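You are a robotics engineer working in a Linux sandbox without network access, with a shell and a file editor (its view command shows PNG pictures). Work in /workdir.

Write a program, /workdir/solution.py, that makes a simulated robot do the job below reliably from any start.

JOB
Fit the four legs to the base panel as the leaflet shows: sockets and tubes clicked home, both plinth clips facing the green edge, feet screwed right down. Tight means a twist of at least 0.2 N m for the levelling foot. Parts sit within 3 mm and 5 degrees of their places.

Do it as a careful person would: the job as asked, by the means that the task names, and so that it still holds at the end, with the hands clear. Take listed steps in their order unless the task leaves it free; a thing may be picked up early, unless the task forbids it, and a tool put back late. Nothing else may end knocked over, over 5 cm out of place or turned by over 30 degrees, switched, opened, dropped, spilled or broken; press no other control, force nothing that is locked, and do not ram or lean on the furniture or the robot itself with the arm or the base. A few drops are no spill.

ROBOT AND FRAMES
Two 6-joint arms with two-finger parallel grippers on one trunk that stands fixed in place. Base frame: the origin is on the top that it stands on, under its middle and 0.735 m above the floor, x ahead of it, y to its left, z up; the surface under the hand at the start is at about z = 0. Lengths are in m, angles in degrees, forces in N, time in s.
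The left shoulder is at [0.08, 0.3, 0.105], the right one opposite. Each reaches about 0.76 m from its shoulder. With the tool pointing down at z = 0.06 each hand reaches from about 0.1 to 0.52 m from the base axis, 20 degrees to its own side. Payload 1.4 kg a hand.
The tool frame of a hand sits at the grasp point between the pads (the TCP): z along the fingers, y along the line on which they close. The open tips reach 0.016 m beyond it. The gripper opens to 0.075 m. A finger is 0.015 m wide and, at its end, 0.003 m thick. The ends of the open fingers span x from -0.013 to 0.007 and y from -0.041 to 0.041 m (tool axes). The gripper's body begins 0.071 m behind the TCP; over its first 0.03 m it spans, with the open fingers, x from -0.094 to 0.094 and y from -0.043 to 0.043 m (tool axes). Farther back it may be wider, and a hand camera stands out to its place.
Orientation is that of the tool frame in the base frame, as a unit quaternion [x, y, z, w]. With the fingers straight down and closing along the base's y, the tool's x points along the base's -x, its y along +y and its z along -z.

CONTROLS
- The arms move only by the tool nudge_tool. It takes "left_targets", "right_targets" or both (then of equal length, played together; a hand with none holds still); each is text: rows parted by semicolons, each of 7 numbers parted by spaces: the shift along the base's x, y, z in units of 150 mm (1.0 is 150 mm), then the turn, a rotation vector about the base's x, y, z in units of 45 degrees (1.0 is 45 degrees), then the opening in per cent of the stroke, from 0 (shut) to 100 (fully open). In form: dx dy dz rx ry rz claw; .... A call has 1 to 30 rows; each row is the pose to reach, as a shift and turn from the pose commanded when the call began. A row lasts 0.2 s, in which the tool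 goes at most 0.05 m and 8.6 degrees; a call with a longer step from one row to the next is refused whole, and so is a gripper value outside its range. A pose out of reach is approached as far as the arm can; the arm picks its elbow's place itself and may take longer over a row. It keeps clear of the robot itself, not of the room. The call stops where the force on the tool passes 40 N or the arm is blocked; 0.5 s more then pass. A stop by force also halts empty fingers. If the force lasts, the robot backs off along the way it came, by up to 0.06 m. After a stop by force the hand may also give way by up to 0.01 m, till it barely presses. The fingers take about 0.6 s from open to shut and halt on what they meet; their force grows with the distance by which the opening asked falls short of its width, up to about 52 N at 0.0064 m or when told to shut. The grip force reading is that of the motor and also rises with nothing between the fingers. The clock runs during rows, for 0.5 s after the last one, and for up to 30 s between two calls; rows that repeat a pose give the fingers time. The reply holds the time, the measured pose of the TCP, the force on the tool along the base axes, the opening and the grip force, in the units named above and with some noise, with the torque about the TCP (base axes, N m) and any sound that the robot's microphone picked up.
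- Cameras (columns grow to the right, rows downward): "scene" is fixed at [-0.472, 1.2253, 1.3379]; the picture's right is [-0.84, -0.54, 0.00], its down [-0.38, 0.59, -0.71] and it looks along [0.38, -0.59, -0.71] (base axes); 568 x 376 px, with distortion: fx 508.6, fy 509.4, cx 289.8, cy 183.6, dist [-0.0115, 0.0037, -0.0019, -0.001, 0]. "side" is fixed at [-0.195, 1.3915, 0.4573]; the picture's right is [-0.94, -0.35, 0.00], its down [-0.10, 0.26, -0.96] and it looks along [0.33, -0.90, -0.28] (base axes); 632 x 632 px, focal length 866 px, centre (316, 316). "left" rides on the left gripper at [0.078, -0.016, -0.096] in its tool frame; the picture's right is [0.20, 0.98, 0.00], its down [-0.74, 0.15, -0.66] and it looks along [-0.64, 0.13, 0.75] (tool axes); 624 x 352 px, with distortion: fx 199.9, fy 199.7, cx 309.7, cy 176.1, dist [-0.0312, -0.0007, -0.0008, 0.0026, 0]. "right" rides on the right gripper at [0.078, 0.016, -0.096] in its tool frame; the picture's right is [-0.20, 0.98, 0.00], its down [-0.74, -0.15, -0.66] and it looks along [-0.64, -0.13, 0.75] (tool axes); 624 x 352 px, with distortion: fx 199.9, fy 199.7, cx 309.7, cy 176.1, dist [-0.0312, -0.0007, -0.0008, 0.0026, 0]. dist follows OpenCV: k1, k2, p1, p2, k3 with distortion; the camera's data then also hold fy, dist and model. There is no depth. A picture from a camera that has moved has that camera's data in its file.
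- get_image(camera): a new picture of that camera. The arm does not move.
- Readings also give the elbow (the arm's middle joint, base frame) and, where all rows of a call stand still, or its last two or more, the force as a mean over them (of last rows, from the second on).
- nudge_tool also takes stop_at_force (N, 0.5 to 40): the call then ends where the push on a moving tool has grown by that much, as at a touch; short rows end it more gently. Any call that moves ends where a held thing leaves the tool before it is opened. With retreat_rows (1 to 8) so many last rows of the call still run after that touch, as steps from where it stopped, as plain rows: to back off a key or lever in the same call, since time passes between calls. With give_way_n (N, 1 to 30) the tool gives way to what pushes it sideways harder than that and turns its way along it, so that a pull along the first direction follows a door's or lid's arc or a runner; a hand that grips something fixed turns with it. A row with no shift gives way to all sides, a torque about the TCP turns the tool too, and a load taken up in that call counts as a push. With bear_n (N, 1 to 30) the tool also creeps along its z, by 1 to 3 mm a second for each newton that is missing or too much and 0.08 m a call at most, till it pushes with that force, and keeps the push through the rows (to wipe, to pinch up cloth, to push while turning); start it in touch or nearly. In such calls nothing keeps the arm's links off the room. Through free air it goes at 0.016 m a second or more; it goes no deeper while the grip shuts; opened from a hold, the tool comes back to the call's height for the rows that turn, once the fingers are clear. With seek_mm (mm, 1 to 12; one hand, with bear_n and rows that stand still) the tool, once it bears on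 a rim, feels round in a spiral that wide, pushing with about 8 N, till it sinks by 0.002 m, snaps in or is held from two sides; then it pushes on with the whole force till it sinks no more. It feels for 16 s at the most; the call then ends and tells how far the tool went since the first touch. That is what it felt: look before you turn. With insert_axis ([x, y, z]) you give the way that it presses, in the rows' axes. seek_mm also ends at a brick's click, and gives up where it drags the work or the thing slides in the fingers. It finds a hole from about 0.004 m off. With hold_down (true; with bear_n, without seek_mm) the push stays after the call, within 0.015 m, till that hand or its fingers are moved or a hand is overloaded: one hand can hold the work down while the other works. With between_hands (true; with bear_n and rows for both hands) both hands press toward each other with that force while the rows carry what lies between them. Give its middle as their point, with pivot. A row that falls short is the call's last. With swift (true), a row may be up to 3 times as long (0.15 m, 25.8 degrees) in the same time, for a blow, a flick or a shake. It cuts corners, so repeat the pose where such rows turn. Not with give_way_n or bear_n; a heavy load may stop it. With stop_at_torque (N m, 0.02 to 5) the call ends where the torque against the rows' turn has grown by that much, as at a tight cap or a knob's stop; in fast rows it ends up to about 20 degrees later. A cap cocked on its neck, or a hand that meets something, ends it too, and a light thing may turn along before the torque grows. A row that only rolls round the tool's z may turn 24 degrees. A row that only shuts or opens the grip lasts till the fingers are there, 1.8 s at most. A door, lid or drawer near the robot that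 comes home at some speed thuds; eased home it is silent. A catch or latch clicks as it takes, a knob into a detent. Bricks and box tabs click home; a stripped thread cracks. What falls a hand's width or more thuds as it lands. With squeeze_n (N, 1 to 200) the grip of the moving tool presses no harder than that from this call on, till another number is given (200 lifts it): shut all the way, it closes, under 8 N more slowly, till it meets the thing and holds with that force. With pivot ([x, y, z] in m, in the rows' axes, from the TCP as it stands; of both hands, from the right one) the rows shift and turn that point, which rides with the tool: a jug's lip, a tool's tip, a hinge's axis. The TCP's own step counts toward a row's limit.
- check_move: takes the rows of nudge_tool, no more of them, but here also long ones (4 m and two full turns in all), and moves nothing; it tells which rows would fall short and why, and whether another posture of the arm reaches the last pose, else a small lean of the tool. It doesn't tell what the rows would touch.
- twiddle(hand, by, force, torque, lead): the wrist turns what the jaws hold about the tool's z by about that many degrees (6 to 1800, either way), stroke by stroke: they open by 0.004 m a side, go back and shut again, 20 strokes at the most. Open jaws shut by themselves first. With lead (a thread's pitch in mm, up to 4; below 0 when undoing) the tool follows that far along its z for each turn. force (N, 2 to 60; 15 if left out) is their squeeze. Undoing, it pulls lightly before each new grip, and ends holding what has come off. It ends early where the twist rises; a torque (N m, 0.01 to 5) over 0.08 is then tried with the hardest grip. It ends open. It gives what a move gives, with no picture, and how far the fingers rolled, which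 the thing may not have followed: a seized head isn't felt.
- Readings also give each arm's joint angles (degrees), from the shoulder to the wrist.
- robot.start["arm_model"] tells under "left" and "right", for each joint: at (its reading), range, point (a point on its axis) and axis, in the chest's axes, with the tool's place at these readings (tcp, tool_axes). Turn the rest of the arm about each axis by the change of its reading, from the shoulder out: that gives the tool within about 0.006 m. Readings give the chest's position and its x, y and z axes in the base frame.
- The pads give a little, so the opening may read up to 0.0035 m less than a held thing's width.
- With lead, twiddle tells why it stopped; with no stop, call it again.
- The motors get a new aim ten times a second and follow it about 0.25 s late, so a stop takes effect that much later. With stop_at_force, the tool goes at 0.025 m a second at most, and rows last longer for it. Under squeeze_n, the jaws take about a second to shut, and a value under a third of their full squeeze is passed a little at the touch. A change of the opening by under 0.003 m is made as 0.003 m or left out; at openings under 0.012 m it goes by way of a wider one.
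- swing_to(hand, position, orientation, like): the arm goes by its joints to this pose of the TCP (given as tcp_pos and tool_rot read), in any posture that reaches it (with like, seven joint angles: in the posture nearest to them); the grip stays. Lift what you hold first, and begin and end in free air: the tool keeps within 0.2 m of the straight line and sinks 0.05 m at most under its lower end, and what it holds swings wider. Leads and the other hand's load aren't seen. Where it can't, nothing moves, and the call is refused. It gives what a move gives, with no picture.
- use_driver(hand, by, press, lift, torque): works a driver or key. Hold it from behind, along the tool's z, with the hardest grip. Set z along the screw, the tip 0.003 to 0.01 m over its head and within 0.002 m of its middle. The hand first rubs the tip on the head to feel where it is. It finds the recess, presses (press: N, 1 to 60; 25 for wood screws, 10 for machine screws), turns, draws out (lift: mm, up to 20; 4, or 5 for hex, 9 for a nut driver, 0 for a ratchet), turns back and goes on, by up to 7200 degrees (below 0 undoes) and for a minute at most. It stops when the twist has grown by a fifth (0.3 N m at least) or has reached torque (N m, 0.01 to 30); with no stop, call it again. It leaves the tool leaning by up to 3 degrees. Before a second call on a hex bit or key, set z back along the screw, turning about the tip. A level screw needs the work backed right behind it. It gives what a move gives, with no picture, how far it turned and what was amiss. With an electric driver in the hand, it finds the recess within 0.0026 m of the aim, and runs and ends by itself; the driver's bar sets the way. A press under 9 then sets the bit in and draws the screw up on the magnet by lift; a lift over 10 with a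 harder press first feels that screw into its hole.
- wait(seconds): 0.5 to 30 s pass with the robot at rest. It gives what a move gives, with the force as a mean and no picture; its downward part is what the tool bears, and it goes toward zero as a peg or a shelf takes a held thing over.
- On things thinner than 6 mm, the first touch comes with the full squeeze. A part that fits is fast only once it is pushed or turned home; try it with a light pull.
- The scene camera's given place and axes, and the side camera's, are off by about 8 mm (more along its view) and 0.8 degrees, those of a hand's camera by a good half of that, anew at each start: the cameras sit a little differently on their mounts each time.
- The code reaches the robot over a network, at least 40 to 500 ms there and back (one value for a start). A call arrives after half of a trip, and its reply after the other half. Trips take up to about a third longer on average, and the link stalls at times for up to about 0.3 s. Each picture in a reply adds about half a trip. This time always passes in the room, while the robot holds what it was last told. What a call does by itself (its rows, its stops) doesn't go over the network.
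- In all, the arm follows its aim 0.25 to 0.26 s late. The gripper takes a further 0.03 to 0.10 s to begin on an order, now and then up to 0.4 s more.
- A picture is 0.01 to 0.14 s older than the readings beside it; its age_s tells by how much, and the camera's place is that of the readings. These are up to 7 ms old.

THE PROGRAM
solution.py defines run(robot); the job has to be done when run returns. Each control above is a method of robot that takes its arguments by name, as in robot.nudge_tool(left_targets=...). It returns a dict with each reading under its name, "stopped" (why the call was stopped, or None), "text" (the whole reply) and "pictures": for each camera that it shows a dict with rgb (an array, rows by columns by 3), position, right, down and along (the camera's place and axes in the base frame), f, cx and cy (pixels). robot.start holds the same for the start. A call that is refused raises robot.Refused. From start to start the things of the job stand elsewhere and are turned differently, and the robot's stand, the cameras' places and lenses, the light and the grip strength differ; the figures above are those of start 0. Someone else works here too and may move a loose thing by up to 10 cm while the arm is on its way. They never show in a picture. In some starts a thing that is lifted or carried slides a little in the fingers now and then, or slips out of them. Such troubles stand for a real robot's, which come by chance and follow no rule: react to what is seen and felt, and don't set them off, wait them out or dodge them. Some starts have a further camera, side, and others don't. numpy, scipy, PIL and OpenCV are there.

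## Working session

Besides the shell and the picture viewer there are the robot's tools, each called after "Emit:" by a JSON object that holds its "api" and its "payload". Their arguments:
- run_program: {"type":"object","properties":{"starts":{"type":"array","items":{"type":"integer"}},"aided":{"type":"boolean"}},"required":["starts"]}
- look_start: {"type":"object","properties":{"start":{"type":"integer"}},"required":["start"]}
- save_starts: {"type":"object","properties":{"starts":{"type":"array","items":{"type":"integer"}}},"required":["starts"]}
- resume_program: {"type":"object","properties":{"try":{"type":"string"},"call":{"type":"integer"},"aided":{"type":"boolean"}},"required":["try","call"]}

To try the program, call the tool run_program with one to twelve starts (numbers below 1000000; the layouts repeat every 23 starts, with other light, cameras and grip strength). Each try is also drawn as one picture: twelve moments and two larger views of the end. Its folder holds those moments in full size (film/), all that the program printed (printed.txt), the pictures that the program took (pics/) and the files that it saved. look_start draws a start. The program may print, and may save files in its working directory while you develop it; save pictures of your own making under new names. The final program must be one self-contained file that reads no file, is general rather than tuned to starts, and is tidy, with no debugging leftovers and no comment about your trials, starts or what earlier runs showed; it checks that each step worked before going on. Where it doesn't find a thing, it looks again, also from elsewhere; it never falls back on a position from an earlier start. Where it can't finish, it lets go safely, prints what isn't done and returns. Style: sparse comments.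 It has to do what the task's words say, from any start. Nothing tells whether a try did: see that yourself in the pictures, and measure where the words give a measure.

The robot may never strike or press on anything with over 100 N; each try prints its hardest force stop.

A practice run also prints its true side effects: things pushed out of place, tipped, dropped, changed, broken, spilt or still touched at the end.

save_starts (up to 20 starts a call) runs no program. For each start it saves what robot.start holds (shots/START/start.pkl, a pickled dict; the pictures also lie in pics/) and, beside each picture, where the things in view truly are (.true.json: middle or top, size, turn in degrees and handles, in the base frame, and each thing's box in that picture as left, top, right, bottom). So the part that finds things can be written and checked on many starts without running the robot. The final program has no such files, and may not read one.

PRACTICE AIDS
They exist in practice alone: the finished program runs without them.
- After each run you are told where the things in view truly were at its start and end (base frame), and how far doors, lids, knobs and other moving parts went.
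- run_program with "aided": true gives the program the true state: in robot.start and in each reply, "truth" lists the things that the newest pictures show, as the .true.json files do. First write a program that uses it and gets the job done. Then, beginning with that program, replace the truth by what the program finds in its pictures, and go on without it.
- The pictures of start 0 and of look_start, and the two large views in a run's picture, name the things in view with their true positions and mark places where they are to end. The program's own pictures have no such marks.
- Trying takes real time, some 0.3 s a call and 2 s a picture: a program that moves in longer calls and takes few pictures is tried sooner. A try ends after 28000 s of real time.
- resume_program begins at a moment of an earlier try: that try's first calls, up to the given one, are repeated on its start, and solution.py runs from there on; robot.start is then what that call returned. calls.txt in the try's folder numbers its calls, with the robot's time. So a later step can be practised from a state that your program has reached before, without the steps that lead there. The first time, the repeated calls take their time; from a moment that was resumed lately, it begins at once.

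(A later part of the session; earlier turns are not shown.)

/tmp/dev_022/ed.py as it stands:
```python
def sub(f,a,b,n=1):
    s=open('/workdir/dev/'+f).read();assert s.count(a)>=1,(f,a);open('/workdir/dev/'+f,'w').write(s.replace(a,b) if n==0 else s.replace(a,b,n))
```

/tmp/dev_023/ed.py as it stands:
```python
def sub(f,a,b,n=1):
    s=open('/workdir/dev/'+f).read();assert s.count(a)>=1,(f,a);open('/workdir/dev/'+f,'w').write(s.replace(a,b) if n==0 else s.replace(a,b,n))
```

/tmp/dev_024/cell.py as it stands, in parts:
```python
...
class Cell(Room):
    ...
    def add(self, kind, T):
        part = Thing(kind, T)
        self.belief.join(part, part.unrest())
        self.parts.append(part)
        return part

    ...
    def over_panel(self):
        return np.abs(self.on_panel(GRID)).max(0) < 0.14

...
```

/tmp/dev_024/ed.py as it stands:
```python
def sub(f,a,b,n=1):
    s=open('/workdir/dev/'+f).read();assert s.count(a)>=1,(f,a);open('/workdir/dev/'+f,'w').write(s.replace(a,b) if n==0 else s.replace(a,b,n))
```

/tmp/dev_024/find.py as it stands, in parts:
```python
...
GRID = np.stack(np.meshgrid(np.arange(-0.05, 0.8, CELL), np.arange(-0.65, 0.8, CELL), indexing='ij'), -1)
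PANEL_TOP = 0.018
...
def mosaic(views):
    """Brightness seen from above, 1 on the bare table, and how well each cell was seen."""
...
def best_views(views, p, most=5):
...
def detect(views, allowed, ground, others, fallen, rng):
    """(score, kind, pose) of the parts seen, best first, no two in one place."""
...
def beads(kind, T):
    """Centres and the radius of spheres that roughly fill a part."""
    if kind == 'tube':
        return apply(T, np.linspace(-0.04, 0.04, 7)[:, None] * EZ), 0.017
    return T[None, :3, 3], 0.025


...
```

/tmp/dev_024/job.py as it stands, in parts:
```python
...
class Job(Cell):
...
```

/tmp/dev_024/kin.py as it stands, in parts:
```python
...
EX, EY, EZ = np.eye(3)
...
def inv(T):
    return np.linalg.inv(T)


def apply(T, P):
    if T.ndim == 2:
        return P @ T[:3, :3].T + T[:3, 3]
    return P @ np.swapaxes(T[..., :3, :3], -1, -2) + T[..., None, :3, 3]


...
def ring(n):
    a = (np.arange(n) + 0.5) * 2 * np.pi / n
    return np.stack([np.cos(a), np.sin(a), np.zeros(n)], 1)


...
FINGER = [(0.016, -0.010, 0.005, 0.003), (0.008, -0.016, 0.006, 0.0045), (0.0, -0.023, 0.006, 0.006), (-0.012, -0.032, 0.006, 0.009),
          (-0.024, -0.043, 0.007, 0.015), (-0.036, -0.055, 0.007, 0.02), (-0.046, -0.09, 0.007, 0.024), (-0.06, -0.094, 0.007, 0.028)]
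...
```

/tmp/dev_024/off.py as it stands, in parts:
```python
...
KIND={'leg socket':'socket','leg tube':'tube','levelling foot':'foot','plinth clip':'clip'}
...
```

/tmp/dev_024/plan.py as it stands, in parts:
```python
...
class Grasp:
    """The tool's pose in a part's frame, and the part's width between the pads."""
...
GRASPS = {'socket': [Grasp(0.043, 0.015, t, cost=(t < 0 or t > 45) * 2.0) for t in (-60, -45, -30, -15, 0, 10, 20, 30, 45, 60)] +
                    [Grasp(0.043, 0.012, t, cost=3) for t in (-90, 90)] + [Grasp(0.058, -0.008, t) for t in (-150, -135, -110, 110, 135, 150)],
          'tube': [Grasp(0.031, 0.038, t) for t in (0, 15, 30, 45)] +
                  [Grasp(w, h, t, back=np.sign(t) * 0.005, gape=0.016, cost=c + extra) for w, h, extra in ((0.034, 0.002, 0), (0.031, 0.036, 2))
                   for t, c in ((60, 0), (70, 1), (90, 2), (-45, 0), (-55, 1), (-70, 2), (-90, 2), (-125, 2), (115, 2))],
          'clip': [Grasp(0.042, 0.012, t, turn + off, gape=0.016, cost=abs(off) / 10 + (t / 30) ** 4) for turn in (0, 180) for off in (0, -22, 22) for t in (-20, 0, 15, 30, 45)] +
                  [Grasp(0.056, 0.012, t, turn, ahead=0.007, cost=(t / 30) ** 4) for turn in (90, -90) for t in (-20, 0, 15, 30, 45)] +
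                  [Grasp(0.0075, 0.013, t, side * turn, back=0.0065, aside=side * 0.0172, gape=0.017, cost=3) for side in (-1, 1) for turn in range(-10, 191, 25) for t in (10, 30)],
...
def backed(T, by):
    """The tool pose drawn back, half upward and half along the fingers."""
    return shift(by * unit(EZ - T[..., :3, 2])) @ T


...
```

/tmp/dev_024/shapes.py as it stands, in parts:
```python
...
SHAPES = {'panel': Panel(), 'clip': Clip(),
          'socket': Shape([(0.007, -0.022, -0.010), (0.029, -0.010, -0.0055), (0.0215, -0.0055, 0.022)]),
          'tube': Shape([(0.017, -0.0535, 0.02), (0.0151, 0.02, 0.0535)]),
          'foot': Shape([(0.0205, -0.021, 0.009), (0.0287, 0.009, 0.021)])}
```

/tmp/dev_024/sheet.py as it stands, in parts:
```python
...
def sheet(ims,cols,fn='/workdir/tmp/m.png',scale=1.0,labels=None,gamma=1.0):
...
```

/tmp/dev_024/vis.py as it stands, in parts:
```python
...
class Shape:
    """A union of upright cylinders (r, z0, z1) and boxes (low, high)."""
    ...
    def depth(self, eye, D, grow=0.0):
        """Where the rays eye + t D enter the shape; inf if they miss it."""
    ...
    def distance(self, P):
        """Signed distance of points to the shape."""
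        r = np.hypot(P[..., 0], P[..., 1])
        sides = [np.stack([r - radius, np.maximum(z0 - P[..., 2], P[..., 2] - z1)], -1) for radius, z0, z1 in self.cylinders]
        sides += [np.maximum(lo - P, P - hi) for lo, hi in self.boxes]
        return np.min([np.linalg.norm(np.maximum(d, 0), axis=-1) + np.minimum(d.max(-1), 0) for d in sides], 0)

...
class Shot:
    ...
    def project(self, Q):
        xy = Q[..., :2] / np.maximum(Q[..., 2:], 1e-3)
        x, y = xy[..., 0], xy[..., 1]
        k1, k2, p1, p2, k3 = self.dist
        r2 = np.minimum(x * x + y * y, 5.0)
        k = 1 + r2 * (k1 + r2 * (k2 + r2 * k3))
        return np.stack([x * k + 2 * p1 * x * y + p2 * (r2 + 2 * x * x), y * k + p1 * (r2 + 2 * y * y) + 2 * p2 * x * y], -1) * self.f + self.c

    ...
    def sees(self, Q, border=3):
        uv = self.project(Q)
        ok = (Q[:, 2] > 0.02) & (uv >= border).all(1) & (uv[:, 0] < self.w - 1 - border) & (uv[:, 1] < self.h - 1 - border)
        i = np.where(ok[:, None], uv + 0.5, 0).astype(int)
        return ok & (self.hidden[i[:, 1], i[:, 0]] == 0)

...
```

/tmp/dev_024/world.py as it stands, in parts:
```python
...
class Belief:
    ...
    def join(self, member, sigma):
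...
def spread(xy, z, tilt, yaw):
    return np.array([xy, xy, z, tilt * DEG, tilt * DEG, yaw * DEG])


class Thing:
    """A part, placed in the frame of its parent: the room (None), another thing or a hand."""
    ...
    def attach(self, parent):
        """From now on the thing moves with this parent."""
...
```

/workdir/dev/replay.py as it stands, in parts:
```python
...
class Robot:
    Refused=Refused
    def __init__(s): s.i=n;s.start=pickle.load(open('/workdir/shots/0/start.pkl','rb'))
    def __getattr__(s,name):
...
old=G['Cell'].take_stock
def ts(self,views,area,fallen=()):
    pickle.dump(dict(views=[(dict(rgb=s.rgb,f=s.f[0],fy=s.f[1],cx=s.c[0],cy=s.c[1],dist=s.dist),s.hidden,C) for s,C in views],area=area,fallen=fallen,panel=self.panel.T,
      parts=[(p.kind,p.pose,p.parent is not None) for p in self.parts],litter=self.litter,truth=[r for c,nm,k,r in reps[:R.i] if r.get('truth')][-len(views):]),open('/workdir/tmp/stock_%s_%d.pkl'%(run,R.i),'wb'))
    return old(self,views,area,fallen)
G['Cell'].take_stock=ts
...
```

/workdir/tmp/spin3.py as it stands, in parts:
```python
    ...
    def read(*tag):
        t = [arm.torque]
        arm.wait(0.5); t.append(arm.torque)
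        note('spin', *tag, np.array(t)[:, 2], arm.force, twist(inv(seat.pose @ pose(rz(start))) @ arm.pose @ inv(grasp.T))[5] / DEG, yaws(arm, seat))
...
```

```bash
cd /workdir/runs; for d in 022_* 023_* 024_*; do n=$(awk '/checkpoint/{c=1} c&&/ found /' $d/notes.txt | wc -l); if [ $n -gt 0 ]; then echo "$d $n: $(awk '/checkpoint/{c=1;s=$2} c&&/ found /{printf "%s>%s %s %s; ", s,$2,$4,$5}' $d/notes.txt | cut -c1-330)"; fi; done; cat ../dev/drop.py
```

```text
022_start10 1: #326>#344 tube 0.9375; 
022_start12 1: #246>#265 tube 0.951; 
022_start15 1: #585>#617 clip 0.79; 
022_start18 1: #917>#930 foot 0.943; 
023_start1 46: #63>#78 socket 0.9456; #63>#78 tube 0.6478; #338>#392 socket 0.7123; #338>#392 socket 0.5991; #338>#407 socket 0.578; #338>#461 socket 0.9356; #338>#461 socket 0.5794; #650>#662 tube 0.5783; #701>#735 socket 0.7969; #701>#735 socket 0.6603; #701>#782 socket 0.9658; #701>#782 socket 0.8615; #701>#782 socket 0.7979; #701>#782 sock
023_start13 22: #571>#632 socket 0.9686; #571>#665 socket 0.9777; #571>#665 foot 0.9571; #571>#665 tube 0.9468; #571>#665 clip 0.7938; #571>#665 socket 0.7118; #754>#793 foot 0.8006; #754>#793 tube 0.7454; #754>#849 foot 0.9314; #754>#849 socket 0.6939; #754>#882 foot 0.8266; #919>#965 foot 0.9033; #919>#1012 foot 0.952; #919>#1054 foot 0.977; 
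023_start14 1: #692>#725 foot 0.9136; 
023_start16 24: #179>#229 socket 0.9929; #595>#717 socket 0.687; #595>#768 foot 0.7915; #595>#768 tube 0.6868; #912>#951 tube 0.8892; #1019>#1085 socket 0.6756; #1019>#1085 tube 0.5998; #1019>#1136 foot 0.8032; #1182>#1224 tube 0.981; #1182>#1224 socket 0.9681; #1182>#1224 socket 0.902; #1182>#1281 socket 0.9056; #1182>#1281 socket 0.782; #1182
023_start17 33: #63>#100 socket 0.973; #63>#117 socket 0.9786; #154>#186 socket 0.9803; #154>#186 socket 0.9386; #224>#241 socket 0.976; #373>#566 tube 0.9508; #682>#771 socket 0.8336; #682>#826 socket 0.8221; #682>#826 socket 0.7293; #1152>#1165 foot 0.705; #1152>#1198 socket 0.8181; #1152>#1198 socket 0.6504; #1152>#1250 tube 0.6286; #1152>#1
023_start19 7: #340>#364 tube 0.9392; #467>#485 tube 0.9254; #694>#727 foot 0.6371; #694>#743 socket 0.8766; #694>#797 foot 0.9165; #694>#797 socket 0.7303; #835>#872 foot 0.9065; 
023_start2 13: #61>#76 socket 0.8447; #153>#219 socket 0.8995; #153>#234 socket 0.9723; #153>#258 socket 0.8196; #153>#276 socket 0.935; #153>#297 socket 0.9409; #153>#316 socket 0.9714; #153>#331 socket 0.831; #153>#354 socket 0.9505; #153>#370 socket 0.9364; #153>#390 socket 0.8897; #759>#786 tube 0.8628; #759>#786 clip 0.8484; 
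023_start20 8: #540>#616 clip 0.8114; #540>#673 clip 0.7459; #540>#735 clip 0.7245; #849>#902 foot 0.9099; #849>#902 socket 0.9076; #849>#902 foot 0.8644; #849>#937 foot 0.7865; #1061>#1114 foot 0.9331; 
023_start21 12: #611>#641 tube 0.9179; #723>#754 tube 0.9467; #723>#754 socket 0.923; #797>#832 socket 0.8759; #797>#861 clip 0.7828; #963>#1032 foot 0.8767; #963>#1032 socket 0.6017; #1107>#1153 foot 0.8221; #1193>#1238 foot 0.7925; #1193>#1285 foot 0.9235; #1193>#1299 foot 0.902; #1193>#1359 foot 0.9433; 
023_start22 5: #1284>#1467 socket 0.9397; #1284>#1485 socket 0.9643; #1819>#1847 socket 0.9355; #1819>#1866 socket 0.9738; #1819>#2769 socket 0.983; 
023_start3 13: #325>#340 tube 0.92; #378>#410 tube 0.9183; #521>#540 clip 0.7588; #588>#660 tube 0.6576; #588>#712 tube 0.9467; #588>#712 socket 0.6127; #588>#712 socket 0.6109; #588>#739 socket 0.9286; #588>#739 tube 0.7942; #588>#739 socket 0.6902; #588>#794 socket 0.9808; #588>#794 socket 0.7597; #588>#794 socket 0.6616; 
023_start7 49: #195>#240 socket 0.9519; #333>#351 socket 0.8645; #764>#795 tube 0.8904; #883>#924 clip 0.7696; #970>#1033 socket 0.8432; #970>#1033 tube 0.8015; #970>#1033 tube 0.6094; #970>#1033 socket 0.5776; #970>#1033 tube 0.5752; #970>#1087 socket 0.8859; #970>#1087 socket 0.6944; #970>#1087 socket 0.6296; #970>#1102 socket 0.759; #970>#1
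024_start48 3: #100>#113 socket 0.8416; #100>#131 socket 0.8908; #777>#794 foot 0.9207; 
024_start53 18: #335>#383 tube 0.8724; #335>#538 tube 0.5869; #653>#671 socket 0.8411; #653>#671 socket 0.7541; #653>#686 socket 0.6885; #653>#686 tube 0.5722; #653>#686 socket 0.6469; #653>#701 tube 0.5995; #653>#701 tube 0.5602; #653>#733 tube 0.9614; #653>#733 tube 0.7703; #653>#733 tube 0.6136; #653>#733 socket 0.6626; #653>#765 tube 0.8208
024_start60 3: #151>#194 socket 0.9628; #151>#208 socket 0.9429; #1168>#1198 foot 0.8719; 
024_start62 1: #457>#476 clip 0.712; 
024_start63 1: #230>#259 tube 0.9399; 
024_start68 1: #196>#223 socket 0.8992; 

DROP = dict(rng=None, rows=None, p={'socket': 0.5, 'tube': 0.25, 'clip': 0.6, 'foot': 0.5}, count=0)
_play, _fetch, _work = Arm.play, Job.fetch, Job.work


def play(self, aims, openings=None, **options):
    if self.held and DROP['rows'] is not None:
        k = DROP['rows']
        DROP['rows'] -= len(aims)
        if DROP['rows'] < 0:
            DROP['rows'], part, self.held = None, self.held, None
            aims = (list(aims) + [aims[-1]] * 2)[:k + 3]
            _play(self, aims, [0.0] * k + [min(STROKE, self.width + 0.014)] * 3, **options)
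            self.held = part
            at = part.pose
            self.wait(2.5)
            known = [p.pose[:3, 3] for p in DROP['job'].parts if p is not part and p.kind == part.kind]
            truth = self.robot.get_image(camera='scene').get('truth', [])
            new = [(t['centre'], t['yaw'], t['tilt']) for t in truth if t['name'] == TRUE_NAME[part.kind] and all(np.linalg.norm(p - t['centre']) > 0.025 for p in known)]
            note('DROP', part.kind, 'low' * self.low, at[:3, 3], at[:3, 2], '->', new)
            self.held = None
            if not self.low:
                _play(self, [self.aim] * 2, [0.0] * 2)
            else:
                _play(self, [self.aim] * 2, [0.0] * 2, squeeze_n=20)
                self.squeeze = 200
            self.held = part
            raise Halted('dropped on purpose')
    return _play(self, aims, openings, **options)


def fetch(self, seats):
    DROP['job'], DROP['rows'] = self, None
    if DROP['rng'] is None:
        DROP['rng'] = np.random.default_rng(int(abs(self.panel.T[0, 3]) * 1e7))
    seat = seats[0]
    if not getattr(seat, 'dropped', 0) and DROP['rng'].random() < DROP['p'][seat.kind]:
        DROP['rows'] = int(DROP['rng'].integers(3, 44))
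    seat.dropped = 1
    return _fetch(self, seats)


def work(self):
    if not self.seats:
        self.persist(self.survey, lambda: self.floor == 0, 6)
        self.seats = [Seat(self.panel, kind, hole) for kind, holes in HOLES.items() for hole in holes]
    dead = set()
    for seat in self.seats:
        if not seat.done and seat.hole not in dead:
            note('checkpoint', self)
            for arm in self.arms:
                arm.heard = ''
            self.seat, seat.below = seat, [s.part for s in self.seats if s.hole == seat.hole and s.done]
            try:
                self.persist(self.advance, lambda: seat.done or DROP.get('lost', 0) > 1, 20)
            except Halted as why:
                note('FAILED', seat, why)
            if not seat.done and seat.kind != 'clip':
                dead.add(seat.hole)
            DROP['lost'] = 0


_search = Job.search


def searching(self, kind):
    if DROP.get('searched' + kind, 0) < 2:
        _search(self, kind)
    if self.missing(kind):
        note('NOTFOUND', kind)
        DROP['searched' + kind] = DROP.get('searched' + kind, 0) + 1
        if DROP['searched' + kind] >= 2:
            COUNT[kind] -= 1
            DROP['searched' + kind] = 0


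def screw(self, seat):
    seat.done = True


Arm.play, Job.fetch, Job.work, Job.search, Job.screw = play, fetch, work, searching, screw
```

```bash
cd /workdir/dev; export OMP_NUM_THREADS=1 OPENBLAS_NUM_THREADS=1
first(){ ls ../runs/$1/state*.pkl | head -n 1 | sed 's/.*state0*//;s/.pkl//'; }
(for s in 1 17 16 21; do python3 replay.py 23_$s $(first 023_start$s) > ../tmp/rp_$s.txt 2>&1; done) &
cat > t50.py <<'EOF'
from off import *
def load(fn):
    d=pickle.load(open(fn,'rb'));views=[]
    for pic,hid,C in d['views']:
        s=Shot(pic);s.hidden=hid;views.append((s,C))
    job=Job(R);job.floor=0;job.panel=Thing('panel',d['panel']);job.belief.join(job.panel,spread(.001,.001,.1,.1));job.litter=d['litter']
    for k,T,fixed in d['parts']:
        p=job.add(k,T)
        if fixed: p.attach(job.panel)
    tr=[]
    for r in d['truth']:
        for t in r['truth']:
            if t['name'] in KIND and not any(u[0]==KIND[t['name']] and np.linalg.norm(u[1]-t['centre'])<0.005 for u in tr): tr.append((KIND[t['name']],np.array(t['centre']),t['tilt']))
    return job,views,d['area'],d['fallen'],tr
if __name__=='__main__':
    from sheet import sheet
    job,views,area,fallen,tr=load(sys.argv[1])
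    b,w=mosaic(views)
    im=np.clip(b*180,0,255).astype(np.uint8);im=np.dstack([im,im,im]);im[~area]=im[~area]*[0.6,0.6,1]
    sheet([im[::-1,::-1]]+[s.rgb for s,C in views][:5],2,scale=1)
    print(tr)
EOF
python3 t50.py ../tmp/stock_24_53_733.pkl
```

```text
[('clip', array([0.44, 0.45, 0.01]), 0), ('clip', array([ 0.53, -0.31,  0.01]), 0), ('socket', array([0.45, 0.15, 0.03]), 0), ('tube', array([0.45, 0.15, 0.08]), 0), ('foot', array([0.41, 0.25, 0.02]), 0), ('socket', array([ 0.45, -0.02,  0.03]), 0), ('tube', array([ 0.46, -0.02,  0.08]), 0), ('foot', array([ 0.51, -0.15,  0.02]), 0), ('socket', array([0.27, 0.15, 0.03]), 0), ('tube', array([0.52, 0.77, 0.02]), 90), ('foot', array([0.13, 0.39, 0.02]), 0), ('socket', array([ 0.27, -0.02,  0.03]), 0), ('tube', array([ 0.27, -0.02,  0.08]), 0), ('foot', array([ 0.42, -0.21,  0.02]), 0)]
```

View /workdir/tmp/m.png

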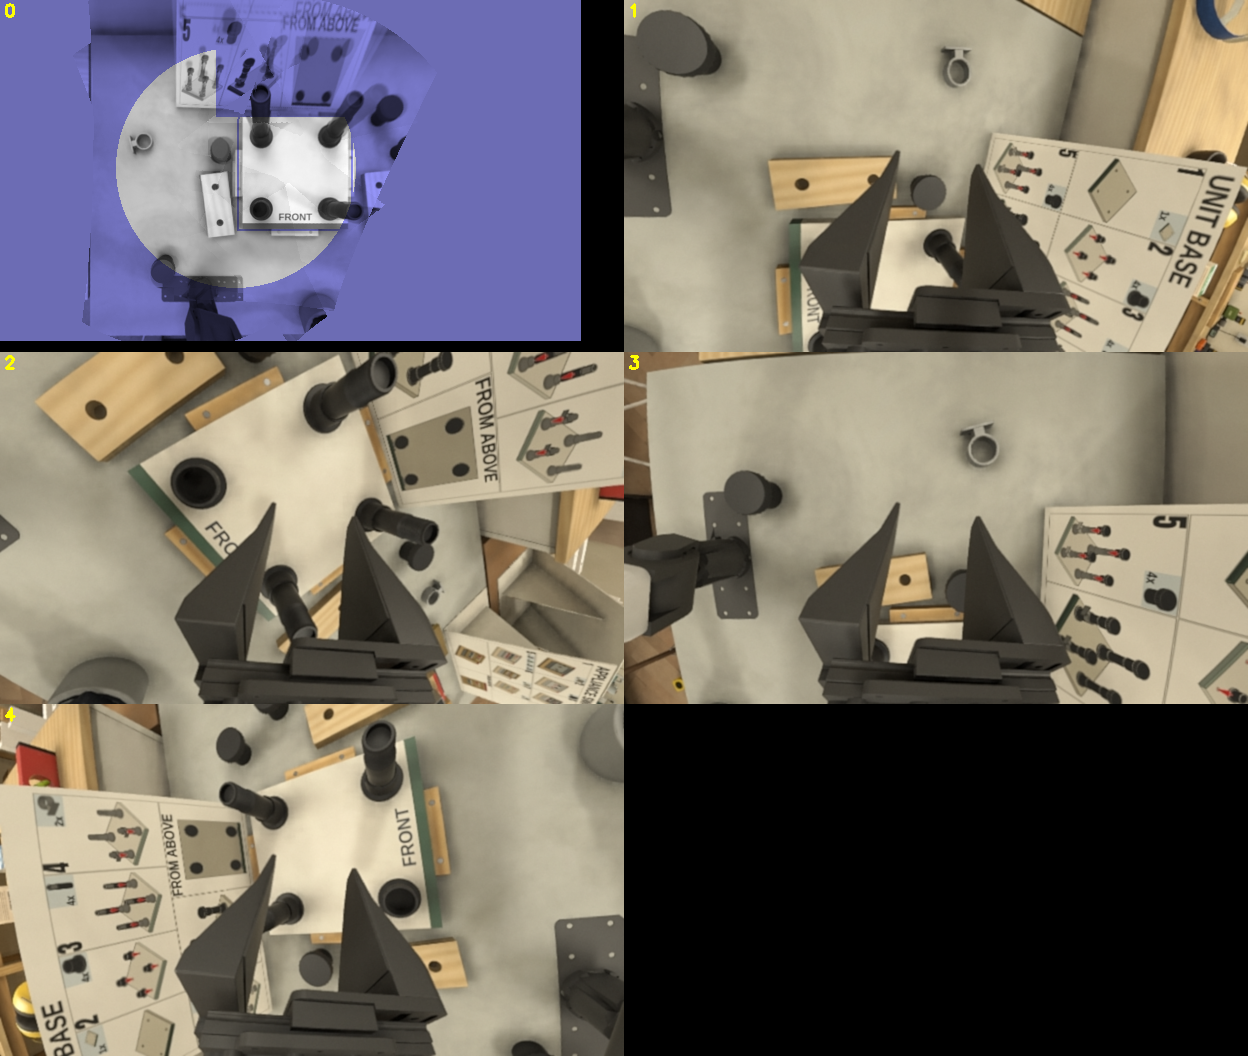

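```bash
cd /workdir/dev; export OMP_NUM_THREADS=1 OPENBLAS_NUM_THREADS=1
cat > t51.py <<'EOF'
from t50 import *
def body(kind):
    return np.vstack([0.7*r*ring(8)+z*EZ for r,z0,z1 in SHAPES[kind].cylinders for z in np.arange(z0+0.003,z1,0.008)])
def filled(views,kind,T,others):
    out=[]
    for shot,C in views:
        P=apply(T,body(kind));Q=apply(inv(C),P);ok=shot.sees(Q)
        for o in others:
            B=inv(o.pose);eye=apply(B,C[:3,3])
            if o.shape.dark: ok&=np.isinf(o.shape.depth(eye,apply(B,P)-eye,0.003))
        uv=(shot.project(Q[ok])+0.5).astype(int);g=shot.gray[uv[:,1],uv[:,0]]
        out.append((ok.mean(),np.median(g) if len(g) else 0,(g<0.55).mean() if len(g) else 0))
    return np.array(out)
for fn in sys.argv[1:]:
    job,views,area,fallen,tr=load(fn)
    for part in job.parts:
        area = area & (np.linalg.norm(GRID[:, :, None] - beads(part.kind, part.pose)[0][:, :2], axis=3).min(2) > 0.028)
    for score,kind,T in detect(views, area, PANEL_TOP * job.over_panel(), job.parts, fallen, job.rng):
        d=[(np.linalg.norm(c-T[:3,3]),k,t) for k,c,t in tr];d=min(d) if d else (1,'',0)
        f=filled(best_views(views,T[:3,3]),kind,T,job.parts) if kind!='clip' else np.zeros((1,3))
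        print(fn[13:-4],fallen,kind,'%.2f'%score,T[:3,3].round(3),'OK ' if d[0]<0.012 and d[1]==kind else 'near' if d[0]<0.03 else 'JUNK',d[1],'%.3f'%d[0],'free',f[:,0],'med',f[:,1],'dark %.2f'%((f[:,0]*f[:,2]).sum()/max(f[:,0].sum(),1e-6)))
EOF
python3 t51.py ../tmp/stock_24_53_*.pkl
```

```text
24_53_383 ['tube'] tube 0.87 [0.23 0.39 0.02] OK  tube 0.005 free [1. 1.] med [0.32 0.3 ] dark 1.00
24_53_538 ['tube'] tube 0.56 [0.39 0.21 0.02] JUNK foot 0.046 free [0.61 0.6  0.5  0.4  0.71] med [0.71 0.73 0.73 0.46 0.7 ] dark 0.36
24_53_671 ['tube'] socket 0.74 [0.49 0.13 0.04] JUNK socket 0.044 free [0.] med [0.] dark 0.00
24_53_671 ['tube'] tube 0.59 [0.38 0.21 0.02] JUNK foot 0.052 free [0.95 0.94 0.94] med [0.66 0.67 0.67] dark 0.37
24_53_686 ['tube'] socket 0.83 [0.42 0.25 0.02] near foot 0.006 free [0. 0. 0.] med [0. 0. 0.] dark 0.00
24_53_701 ['tube'] socket 0.96 [0.46 0.15 0.04] near socket 0.014 free [0. 0.] med [0. 0.] dark 0.00
24_53_701 ['tube'] tube 0.59 [0.38 0.21 0.02] JUNK foot 0.052 free [0.94 0.94] med [0.66 0.62] dark 0.38
24_53_701 ['tube'] socket 0.56 [0.4  0.24 0.02] near foot 0.014 free [0.16 0.05] med [0.47 0.47] dark 1.00
24_53_733 ['tube'] tube 0.96 [ 0.48 -0.04  0.04] JUNK socket 0.031 free [0. 0.] med [0. 0.] dark 0.00
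24_53_733 ['tube'] socket 0.91 [0.45 0.15 0.05] near socket 0.018 free [0. 0. 0.] med [0. 0. 0.] dark 0.00
24_53_733 ['tube'] tube 0.77 [0.54 0.14 0.07] JUNK tube 0.082 free [0.31] med [0.68] dark 0.47
24_53_733 ['tube'] tube 0.61 [0.4  0.21 0.02] JUNK foot 0.043 free [0.88 0.46 0.42] med [0.68 0.72 0.71] dark 0.28
24_53_765 ['tube'] tube 0.89 [ 0.48 -0.04  0.04] JUNK socket 0.034 free [0.12 0.  ] med [0.9 0. ] dark 0.00
24_53_765 ['tube'] socket 0.69 [0.4  0.25 0.02] near foot 0.013 free [0.   0.02] med [0.   0.36] dark 1.00
24_53_765 ['tube'] socket 0.60 [0.28 0.15 0.04] near socket 0.013 free [0.   0.02 0.05] med [0.   0.64 0.49] dark 0.50
24_53_816 ['tube'] socket 0.81 [ 0.52 -0.15  0.02] near foot 0.007 free [0. 0. 0.] med [0. 0. 0.] dark 0.00
24_53_816 ['tube'] tube 0.57 [0.39 0.21 0.02] JUNK foot 0.044 free [0.79 0.79 0.5 ] med [0.72 0.76 0.56] dark 0.33
```

```bash
cd /workdir/dev; export OMP_NUM_THREADS=1 OPENBLAS_NUM_THREADS=1
from_ed(){ :; }
python3 - <<'EOF'
from ed import sub
sub('replay.py',"s.start=pickle.load(open('/workdir/shots/0/start.pkl','rb'))","s.start=pickle.load(open('/workdir/shots/%s/start.pkl'%(b if n==0 else 0),'rb'))")
sub('replay.py',"    return old(self,views,area,fallen)","    if n==0: raise SystemExit\n    return old(self,views,area,fallen)")
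EOF
ls ../runs | grep -E "^02[12]_" | tr '\n' ' '; for d in ../runs/022_*; do s=${d##*start}; [ -f ../shots/$s/start.pkl ] && timeout 100 python3 replay.py 22_$s 0 2>&1 | tail -n 1; done; ls ../tmp/stock_2[23]* | wc -l
```

```text
021_start0 021_start1 021_start10 021_start12 021_start14 021_start18 021_start2 021_start22 021_start3 021_start4 021_start5 021_start8 022_start0 022_start1 022_start10 022_start11 022_start12 022_start15 022_start18 022_start4 022_start5 022_start6 022_start8 022_start9 34
```

```bash
cd /workdir/dev; cat > t52.py <<'EOF'
import glob,re,collections,sys
rows=[]
for d in sorted(glob.glob('../runs/02[24]_*')):
    L=open(d+'/notes.txt').read().split('\n');i=0
    for i,l in enumerate(L):
        if ' reach ' in l and 'TROUBLE' not in l:
            w=l.split();kind=w[4];tilt=w[-1];fits=[];al=[0];g=None
            for m in L[i+1:]:
                t=m.split()
                if len(t)<3: break
                if t[2]=='fits': fits.append(t[-1] if len(t)>4 else '-');al.append(0)
                elif t[2]=='align': al[-1]+=1
                elif t[2]=='travel': pass
                elif t[2]=='gripped': g=m.split('gripped')[1];break
                else: g=t[2];break
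            rows.append((d[8:],w[1],kind,tilt,fits,al,g,L[i-1].split()[2]))
print(len(rows))
for r in rows:
    f=r[4]
    if len(f)>=2 and (f[-1].endswith('!') or f[-1][0]!=r[2][0]) or max(r[5])>=9: print(*r)
EOF
python3 t52.py
```

```text
674
022_start0 #168 socket 10 ['s90/0.98/0.4', 's106/0.97/2.0'] [0, 10, 1]  0.0418 [-2.1 -0.6 -0.7 0.9 -0.5 -2.6] choose
022_start1 #289 tube 60 ['t144/0.90/0.8', 't181/0.07/1.2!'] [0, 2, 1]  0.033 [-1.0 -1.0 1.0 0.6 -0.7 0.5] choose
022_start1 #577 clip 15 ['c79/0.24/4.8!', 'c84/0.19/3.4!'] [0, 2, 1]  0.033 [0.3 -0.3 1.1 -0.2 0.7 -0.1] TROUBLE
022_start1 #592 clip 0 ['c106/0.29/3.8!', 'c109/0.10/4.4!'] [0, 2, 1]  0.033 [-0.884 0.047 0.871 -0.569 0.089 0.027] TROUBLE
022_start1 #607 clip 30 ['c92/0.15/2.6!', 'c81/0.25/3.8!'] [0, 2, 1]  0.033 [-1.3 0.3 0.3 -0.3 -0.0 -0.3] TROUBLE
022_start1 #622 clip 45 ['c104/0.14/1.9!', 'c78/0.56/5.5!'] [0, 4, 1]  0.033 [-1.0 -4.8 0.8 -0.4 -1.4 -0.6] TROUBLE
022_start1 #640 clip 15 ['c86/0.31/3.9!', 'c83/0.35/3.5!'] [0, 2, 1]  0.033 [-0.8 7.0 0.2 -0.9 -0.2 0.5] TROUBLE
022_start1 #656 clip 0 ['c101/0.52/5.7!', 'c83/0.31/5.5!'] [0, 2, 1]  0.033 [-0.3 6.5 0.6 -0.8 0.3 0.8] TROUBLE
022_start10 #222 tube -45 ['t150/0.83/0.9', 't162/0.57/1.7!'] [0, 3, 1]  0.033 [1.0 -0.5 0.2 0.0 0.7 -0.1] choose
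022_start11 #593 foot 30 ['f110/0.83/1.2', 'f130/0.85/0.9'] [0, 9, 1]  0.056 [-1.0 -0.5 -1.1 0.2 -0.4 0.4] choose
022_start15 #536 clip 45 ['c131/0.85/2.3', 'c107/0.58/1.9!'] [0, 2, 1]  0.0413 [0.4 -1.2 -0.6 -0.1 -0.8 0.0] choose
022_start15 #1261 foot 40 ['f121/0.78/1.1', 'f143/0.71/0.6'] [0, 9, 1]  0.057 [-1.0 0.8 -0.6 1.8 -1.0 -0.7] choose
022_start18 #267 tube -45 ['t149/0.93/1.0', 't158/0.45/1.2!'] [0, 2, 1]  0.0329 [-0.1 -1.6 1.1 -0.2 -0.1 -0.1] choose
022_start18 #335 tube 70 ['t143/0.95/0.5', 't195/0.07/1.0!'] [0, 3, 1]  0.0331 [-0.835 -0.459 0.708 0.452 -0.623 -0.802] choose
022_start18 #968 foot 40 ['f101/0.87/0.9', 'f117/0.84/3.3'] [0, 9, 1] stroke screw
022_start18 #1117 foot 50 ['f132/0.71/0.9', 'f126/0.87/1.3'] [0, 9, 1]  0.0568 [0.9 0.0 -0.2 0.1 -2.0 -1.2] choose
022_start6 #1107 foot 20 ['f84/0.82/2.5', 'f103/0.82/1.0'] [0, 12, 1] stroke screw
022_start9 #302 tube -45 ['t149/0.78/1.6', 't152/0.46/3.8!'] [0, 2, 1]  0.0325 [0.1 -2.1 -0.6 0.4 -0.9 -0.3] choose
024_start48 #1202 foot 20 ['f79/0.84/2.8', 'f97/0.71/1.8'] [0, 11, 3] stroke screw
024_start53 #294 tube -55 ['t144/0.76/0.7', 't164/0.41/1.5!'] [0, 3, 1]  0.033 [0.707 -0.224 0.068 0.479 0.37 -0.168] choose
024_start59 #58 socket 20 ['s97/0.88/0.7', 's115/0.38/4.0!'] [0, 2, 1]  0.0413 [-1.3 -0.7 0.9 -0.3 -0.1 0.4] choose
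024_start59 #461 clip -20 ['c121/0.69/0.3', 'c122/0.11/1.8!'] [0, 12, 12]  0.0405 [2.0 2.8 -1.7 -2.5 3.2 -0.1] choose
024_start60 #533 clip 45 ['c134/0.85/2.3', 'c112/0.53/2.8!'] [0, 4, 1]  0.0403 [-3.7 0.1 -1.5 0.6 -2.2 0.2] choose
024_start60 #778 foot 40 ['f80/0.76/5.7!', 'f110/0.85/5.5!'] [0, 3, 1] stroke screw
024_start62 #144 socket 10 ['s90/1.00/0.2', 's105/0.21/3.6!'] [0, 3, 7]  0.042 [0.747 0.361 -0.657 0.379 0.761 0.155] choose
024_start65 #1149 foot 30 ['f91/0.41/2.1!', 'f95/0.52/2.0!'] [0, 1, 1] stroke screw
024_start66 #725 foot 50 ['f106/0.58/2.9!', 'f106/0.36/2.2!'] [0, 3, 1] stroke screw
024_start67 #1029 foot 40 ['f101/0.81/1.9', 'f110/0.87/0.6'] [0, 9, 12] stroke screw
024_start67 #1350 foot 20 ['f86/0.71/3.2', 'f98/0.76/1.3'] [0, 10, 1] stroke screw
```

```bash
cd /workdir/dev; cat > t53.py <<'EOF'
import glob,re,collections,sys
n=collections.Counter()
for d in sorted(glob.glob('../runs/02[24]_*')):
    L=open(d+'/notes.txt').read().split('\n');cur=None
    def flush():
        if cur:
            n[cur[2],'all']+=1
            if cur[4].count('F')>=1 or cur[4].count('h')>2: print(*cur)
    for i,l in enumerate(L):
        t=l.split()
        if len(t)<3: continue
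        if t[2]=='reach': flush();cur=[d[8:],t[1],t[4],t[-1],'']
        elif t[2]=='in' and cur:
            f=[x for x in L[i-1].split()[4:] if x[0]==cur[2][0]]
            cur[4]+=('T' if t[-1]=='True' else 'F(%s)'%(f[-1].split('/')[1] if f else '-'))
        elif t[2]=='hover' and cur: cur[4]+=' h '
        elif t[2]=='TROUBLE' and cur: cur[4]+=' !! '
        elif t[2]=='put' and cur: cur[4]+=' put '
    flush()
print(n)
EOF
python3 t53.py | cut -c1-260
```

```text
022_start1 #215 tube -45 F(0.62)TTTT h 
022_start1 #444 clip 45 TF(0.54)TT h TTT h F(0.61)F(0.51)
022_start1 #525 clip 15 TTT h TT h F(0.18)F(0.16) !! 
022_start10 #388 tube -55 F(0.67)TTT h 
022_start11 #468 clip 30 TTTT h T h TF(0.09)
022_start12 #519 clip 15 F(0.77)TTT h TT h TF(0.22)
022_start15 #228 tube -55 F(0.55)TTTT h TT h TT h 
022_start15 #536 clip 45 TTTT h T h F(0.13)F(0.08)
022_start15 #585 clip 15 F(0.58) put  !! 
022_start15 #1261 foot 40 F(0.41)TTTT h T
022_start18 #473 clip 30 TF(0.59)F(0.60)F(0.59) h TT h TF(0.62)
022_start4 #491 clip 30 F(0.59) put T
022_start6 #292 tube -55 TTTT h TTT h TTT h 
022_start6 #499 clip 15 F(0.47) put T
022_start9 #58 socket 20 TF(0.92)TTT h 
022_start9 #480 clip 15 TTT h T h F(0.56)F(0.56)
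022_start9 #520 clip 30 TTTF(0.49) h TTT h TF(0.55)
024_start48 #168 socket 30 TTTT h TTT h TT h 
024_start48 #369 tube 60 TTF(0.58)F(0.60) h 
024_start48 #410 tube 70 TF(0.59)F(0.61)F(0.57) h 
024_start48 #478 clip 15 F(0.58)TF(0.48)F(0.50) h F(0.45)F(0.51) h F(0.27)F(0.44)
024_start49 #450 clip 15 F(0.53)F(0.50)F(0.57)F(0.45) h F(0.55)F(0.35) h F(0.60)F(0.11)
024_start49 #1132 foot 40 F(0.66)TTT h T
024_start53 #60 socket 20 TTTTT h TTT h TT h 
024_start59 #235 tube -45 F(0.51)TTT h 
024_start59 #461 clip -20 F(0.63)F(0.57)F(0.48)F(0.57) h F(0.59)F(0.47)F(0.54) h F(0.57)F(0.62)F(0.59) h F(0.54) h F(0.54)F(0.54) h F(0.59) h  !! F(0.24)F(0.53) h F(0.55)F(0.53) h TF(0.47) h F(0.56)T h F(0.58)T
024_start60 #420 tube -45 F(0.63)TTT h 
024_start60 #489 clip 30 TTT h TT h F(0.56)F(0.41)
024_start60 #533 clip 45 F(0.21)TTTT h T h F(0.58)F(0.55)
024_start62 #300 tube -45 TTTT h TT h TT h TTT h 
024_start62 #476 clip 30 TF(0.47)F(0.54)F(0.55)F(0.54) h F(0.57)F(0.57) h F(0.64)T
024_start63 #476 clip 15 TTTT h TT h F(0.18)T
024_start63 #525 clip 30 TF(0.56)F(0.56)F(0.55) h F(0.47)T h F(0.55)F(0.55)
024_start65 #340 tube 30 TTTT h TTT h TTT h 
024_start65 #477 tube 60 TTTTT h TTT h TTT h 
024_start65 #588 clip 30 F(0.57)F(0.53)F(0.54) h F(0.41)F(0.43) h F(0.10)F(0.38)
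Counter({('foot', 'all'): 365, ('tube', 'all'): 143, ('socket', 'all'): 101, ('clip', 'all'): 65})
```

```bash
cd /workdir/dev; export OMP_NUM_THREADS=1 OPENBLAS_NUM_THREADS=1; cat > t54.py <<'EOF'
from off import *
F=np.array(FINGER)
def dense(opening):
    out=[]
    for z in np.arange(0.016,-0.05,-0.001):
        x0,x1,th=(np.interp(-z,-F[:,0],F[:,k]) for k in (1,2,3))
        out+=[[x,s*(opening/2+y),z] for x in np.linspace(x0,x1,20) for y in (0,th/2,th) for s in(-1,1)]
    return np.array(out)
plate=Shape(boxes=SHAPES['clip'].boxes)
G=GRASPS['clip']
names=[(t,turn,off) for turn in (0,180) for off in (0,-22,22) for t in (-20,0,15,30,45)]+[(t,turn,0) for turn in (90,-90) for t in (-20,0,15,30,45)]
for g,nm in zip(G,names):
    o=min(plate.distance(apply(backed(g.T,b),dense(g.opening))).min() for b in np.arange(0,0.03,0.002))
    c=min(plate.distance(apply(g.T,dense(w))).min() for w in np.linspace(g.width,g.opening,8))
    print(nm,'%.1f'%g.cost,'open %.1f closing %.1f'%(o*1e3,c*1e3))
EOF
python3 t54.py; grep -h "reach .* clip" ../runs/02[24]_*/notes.txt | wc -l
```

```text
(-20, 0, 0) 0.2 open 5.6 closing 1.2
(0, 0, 0) 0.0 open 9.9 closing 8.2
(15, 0, 0) 0.1 open 13.0 closing 11.8
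(30, 0, 0) 1.0 open 14.6 closing 13.5
(45, 0, 0) 5.1 open 13.8 closing 12.6
(-20, 0, -22) 2.4 open -2.0 closing -2.0
(0, 0, -22) 2.2 open 0.2 closing 0.0
(15, 0, -22) 2.3 open 1.9 closing 1.9
(30, 0, -22) 3.2 open 2.6 closing 2.6
(45, 0, -22) 7.3 open 2.0 closing 2.0
(-20, 0, 22) 2.4 open -2.0 closing -2.0
(0, 0, 22) 2.2 open 0.2 closing 0.0
(15, 0, 22) 2.3 open 1.9 closing 1.9
(30, 0, 22) 3.2 open 2.6 closing 2.6
(45, 0, 22) 7.3 open 2.0 closing 2.0
(-20, 180, 0) 0.2 open 21.5 closing 16.7
(0, 180, 0) 0.0 open 25.6 closing 19.3
(15, 180, 0) 0.1 open 25.3 closing 19.4
(30, 180, 0) 1.0 open 22.9 closing 18.6
(45, 180, 0) 5.1 open 18.2 closing 17.1
(-20, 180, -22) 2.4 open 9.9 closing 8.9
(0, 180, -22) 2.2 open 13.9 closing 11.8
(15, 180, -22) 2.3 open 14.1 closing 12.0
(30, 180, -22) 3.2 open 12.8 closing 11.4
(45, 180, -22) 7.3 open 10.2 closing 10.0
(-20, 180, 22) 2.4 open 9.9 closing 8.9
(0, 180, 22) 2.2 open 13.9 closing 11.8
(15, 180, 22) 2.3 open 14.1 closing 12.0
(30, 180, 22) 3.2 open 12.8 closing 11.4
(45, 180, 22) 7.3 open 10.2 closing 10.0
(-20, 90, 0) 0.2 open 9.5 closing 0.0
(0, 90, 0) 0.0 open 9.5 closing 0.0
(15, 90, 0) 0.1 open 9.5 closing 0.0
(30, 90, 0) 1.0 open 9.5 closing 0.0
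(45, 90, 0) 5.1 open 9.5 closing 0.0
(-20, -90, 0) 0.2 open 9.5 closing 0.0
(0, -90, 0) 0.0 open 9.5 closing 0.0
(15, -90, 0) 0.1 open 9.5 closing 0.0
(30, -90, 0) 1.0 open 9.5 closing 0.0
(45, -90, 0) 5.1 open 9.5 closing 0.0
65
```

```bash
cd /workdir/dev; export OMP_NUM_THREADS=1 OPENBLAS_NUM_THREADS=1; python3 t13.py clip > ../tmp/clip_old.txt
python3 - <<'EOF'
from ed import sub
sub('plan.py',"""[Grasp(0.042, 0.012, t, turn + off, gape=0.016, cost=abs(off) / 10 + (t / 30) ** 4) for turn in (0, 180) for off in (0, -22, 22) for t in (-20, 0, 15, 30, 45)] +
""","""[Grasp(0.042, 0.012, t, turn, gape=0.016, cost=c + (t / 30) ** 4) for turn, c in ((0, 0), (-11, 2), (11, 2)) for t in (0, 15, 30, 45)] +
                  [Grasp(0.042, 0.012, t, turn, gape=0.016, cost=c + (t / 30) ** 4) for turn, c in ((180, 0), (158, 2), (202, 2)) for t in (-20, 0, 15, 30, 45)] +
""")
EOF
python3 t13.py clip > ../tmp/clip_new.txt; paste ../tmp/clip_old.txt ../tmp/clip_new.txt | column -t -s$'\t'; cat ../tmp/rp_1.txt | tail -n 3;  ls ../tmp/stock_23* | wc -l
```

```text
1688 TROUBLE the foot has moved
1698 found foot 0.9598 [0.26 -0.171 0.025] [-0.625 0.734 0.264]
Not done: the front left tube, the front left clip, the front left foot, the back right foot
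43bash: column: command not found
```

```bash
cd /workdir/dev; paste ../tmp/clip_old.txt ../tmp/clip_new.txt; export OMP_NUM_THREADS=1 OPENBLAS_NUM_THREADS=1; timeout 550 python3 t51.py ../tmp/stock_22_*_*.pkl | awk '{k=$3" "$0; print}' | grep -v clip | sed 's/free \[[^]]*\]//' | sort -t'k' -k3 | awk '{print $NF, $0}' | sort -n | head -n 24 | cut -c1-140
```

```text
0  | r30 1+R12 | l15 0+0 4s	0  | r30 1+R12 | l15 0+0 3s
1  | r30 4+R12 | l0 0+R12 7s	1  | r30 4+R12 | l0 0+R12 7s
2  | r15 0+0 | l15 1+1 1s	2  | r15 0+0 | l15 1+1 1s
3  | r15 0+0 | l15 0+0 1s	3  | r15 0+0 | l15 0+0 1s
4  | r-20 2+3 | l30 3+R12 3s	4  | r30 3+2 | l30 3+R12 3s
5  | r45 5+0 | l15 0+R12 4s	5  | r45 5+0 | l15 0+R12 4s
6  | r30 1+2 | l15 0+R12 4s	6  | r30 1+2 | l15 0+R12 4s
7  | r15 3+0 | l15 1+0 1s	7  | r15 3+0 | l15 1+0 1s
8  | r30 2+R12 | l30 1+0 4s	8  | r30 2+R12 | l30 1+0 3s
9  | r30 1+0 | l15 0+1 1s	9  | r30 1+0 | l15 0+1 1s
10  | r30 1+2 | l15 0+0 1s	10  | r30 1+2 | l15 0+0 1s
11  | r30 2+2 | l15 0+R12 4s	11  | r30 2+2 | l15 0+R12 4s
12  | r30 1+R12 | l30 1+R12 6s	12  | r30 1+R12 | l30 1+R12 6s
13  | r-20 5+3 | l30 1+0 1s	13  | r30 5+3 | l30 1+0 1s
14  | r30 3+R12 | l45 8+2 3s	14  | r30 3+R12 | l45 7+2 3s
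15  | r45 5+0 | l0 0+R12 4s	15  | r45 5+0 | l0 0+R12 4s
16  | r30 1+0 | l15 0+0 1s	16  | r30 1+0 | l15 0+0 1s
17  | r30 5+0 | l15 0+0 1s	17  | r30 5+0 | l15 0+0 1s
18  | r30 1+0 | l15 1+1 1s	18  | r30 1+0 | l15 1+1 1s
19  | r30 3+0 | l15 1+0 1s	19  | r30 3+0 | l15 1+0 1s
20  | r30 3+0 | l30 1+0 1s	20  | r30 3+0 | l30 1+0 1s
21  | r45 5+0 | l15 1+0 1s	21  | r45 5+0 | l15 1+0 1s
22  | r30 3+0 | l15 0+0 1s	22  | r30 3+0 | l15 0+0 1s
0.82 22_10_62 () foot 0.90 [0.59 0.51 0.02] OK  foot 0.004  med [0.47 0.41 0.55 0.37 0.36] dark 0.82
0.86 22_18_61 () foot 0.92 [0.58 0.45 0.02] OK  foot 0.003  med [0.42 0.4  0.51] dark 0.86
0.94 22_5_62 () foot 0.96 [ 0.42 -0.09  0.02] OK  foot 0.008  med [0.43 0.39 0.4  0.3  0.25] dark 0.94
0.97 22_11_57 () foot 0.92 [0.17 0.47 0.02] OK  foot 0.003  med [0.48 0.5  0.52] dark 0.97
0.98 22_18_61 () tube 0.94 [ 0.26 -0.31  0.02] OK  tube 0.002  med [0.3  0.29 0.33 0.24] dark 0.98
0.99 22_0_62 () tube 0.95 [ 0.34 -0.23  0.02] OK  tube 0.006  med [0.28 0.31 0.27 0.27 0.24] dark 0.99
0.99 22_11_57 () tube 0.95 [ 0.14 -0.12  0.02] OK  tube 0.008  med [0.26 0.35 0.24 0.25 0.31] dark 0.99
0.99 22_12_63 () tube 0.96 [ 0.39 -0.16  0.02] OK  tube 0.006  med [0.37 0.31 0.29 0.28 0.32] dark 0.99
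0.99 22_15_67 () tube 0.81 [ 0.27 -0.19  0.02] OK  tube 0.003  med [0.29 0.3  0.32 0.31 0.23] dark 0.99
0.99 22_5_62 () tube 0.95 [ 0.41 -0.19  0.02] OK  tube 0.008  med [0.31 0.27 0.31 0.3  0.3 ] dark 0.99
0.99 22_9_58 () socket 0.87 [ 0.32 -0.23  0.02] OK  socket 0.007  med [0.36 0.18 0.18 0.18 0.21] dark 0.99
1.00 22_0_62 () foot 0.94 [ 0.14 -0.05  0.02] OK  foot 0.005  med [0.31 0.45 0.42 0.45 0.37] dark 1.00
1.00 22_0_62 () foot 0.94 [0.46 0.46 0.02] OK  foot 0.004  med [0.33 0.32 0.33 0.36 0.23] dark 1.00
1.00 22_0_62 () foot 0.96 [ 0.42 -0.16  0.02] OK  foot 0.006  med [0.38 0.27 0.27 0.38 0.33] dark 1.00
1.00 22_0_62 () foot 0.96 [0.3  0.62 0.02] OK  foot 0.004  med [0.28 0.3  0.31 0.3 ] dark 1.00
1.00 22_0_62 () socket 0.89 [0.16 0.35 0.02] OK  socket 0.004  med [0.16 0.17] dark 1.00
1.00 22_0_62 () socket 0.96 [ 0.38 -0.03  0.03] OK  socket 0.006  med [0.15 0.15 0.11 0.13 0.09] dark 1.00
1.00 22_0_62 () socket 0.96 [0.31 0.35 0.03] OK  socket 0.004  med [0.18 0.14] dark 1.00
1.00 22_0_62 () socket 0.97 [ 0.29 -0.04  0.03] OK  socket 0.006  med [0.1  0.21 0.15 0.14 0.11] dark 1.00
1.00 22_0_62 () tube 0.88 [0.28 0.48 0.02] OK  tube 0.005  med [0.24 0.23 0.22] dark 1.00
1.00 22_0_62 () tube 0.94 [0.21 0.5  0.05] OK  tube 0.004  med [0.24 0.32 0.18] dark 1.00
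1.00 22_0_62 () tube 0.95 [ 0.15 -0.15  0.02] OK  tube 0.005  med [0.25 0.25 0.24 0.24 0.24] dark 1.00
1.00 22_10_62 () foot 0.90 [ 0.62 -0.2   0.02] OK  foot 0.009  med [0.45 0.4  0.49 0.45 0.23] dark 1.00
1.00 22_10_62 () foot 0.90 [0.28 0.55 0.02] OK  foot 0.001  med [0.38 0.41 0.44] dark 1.00
```

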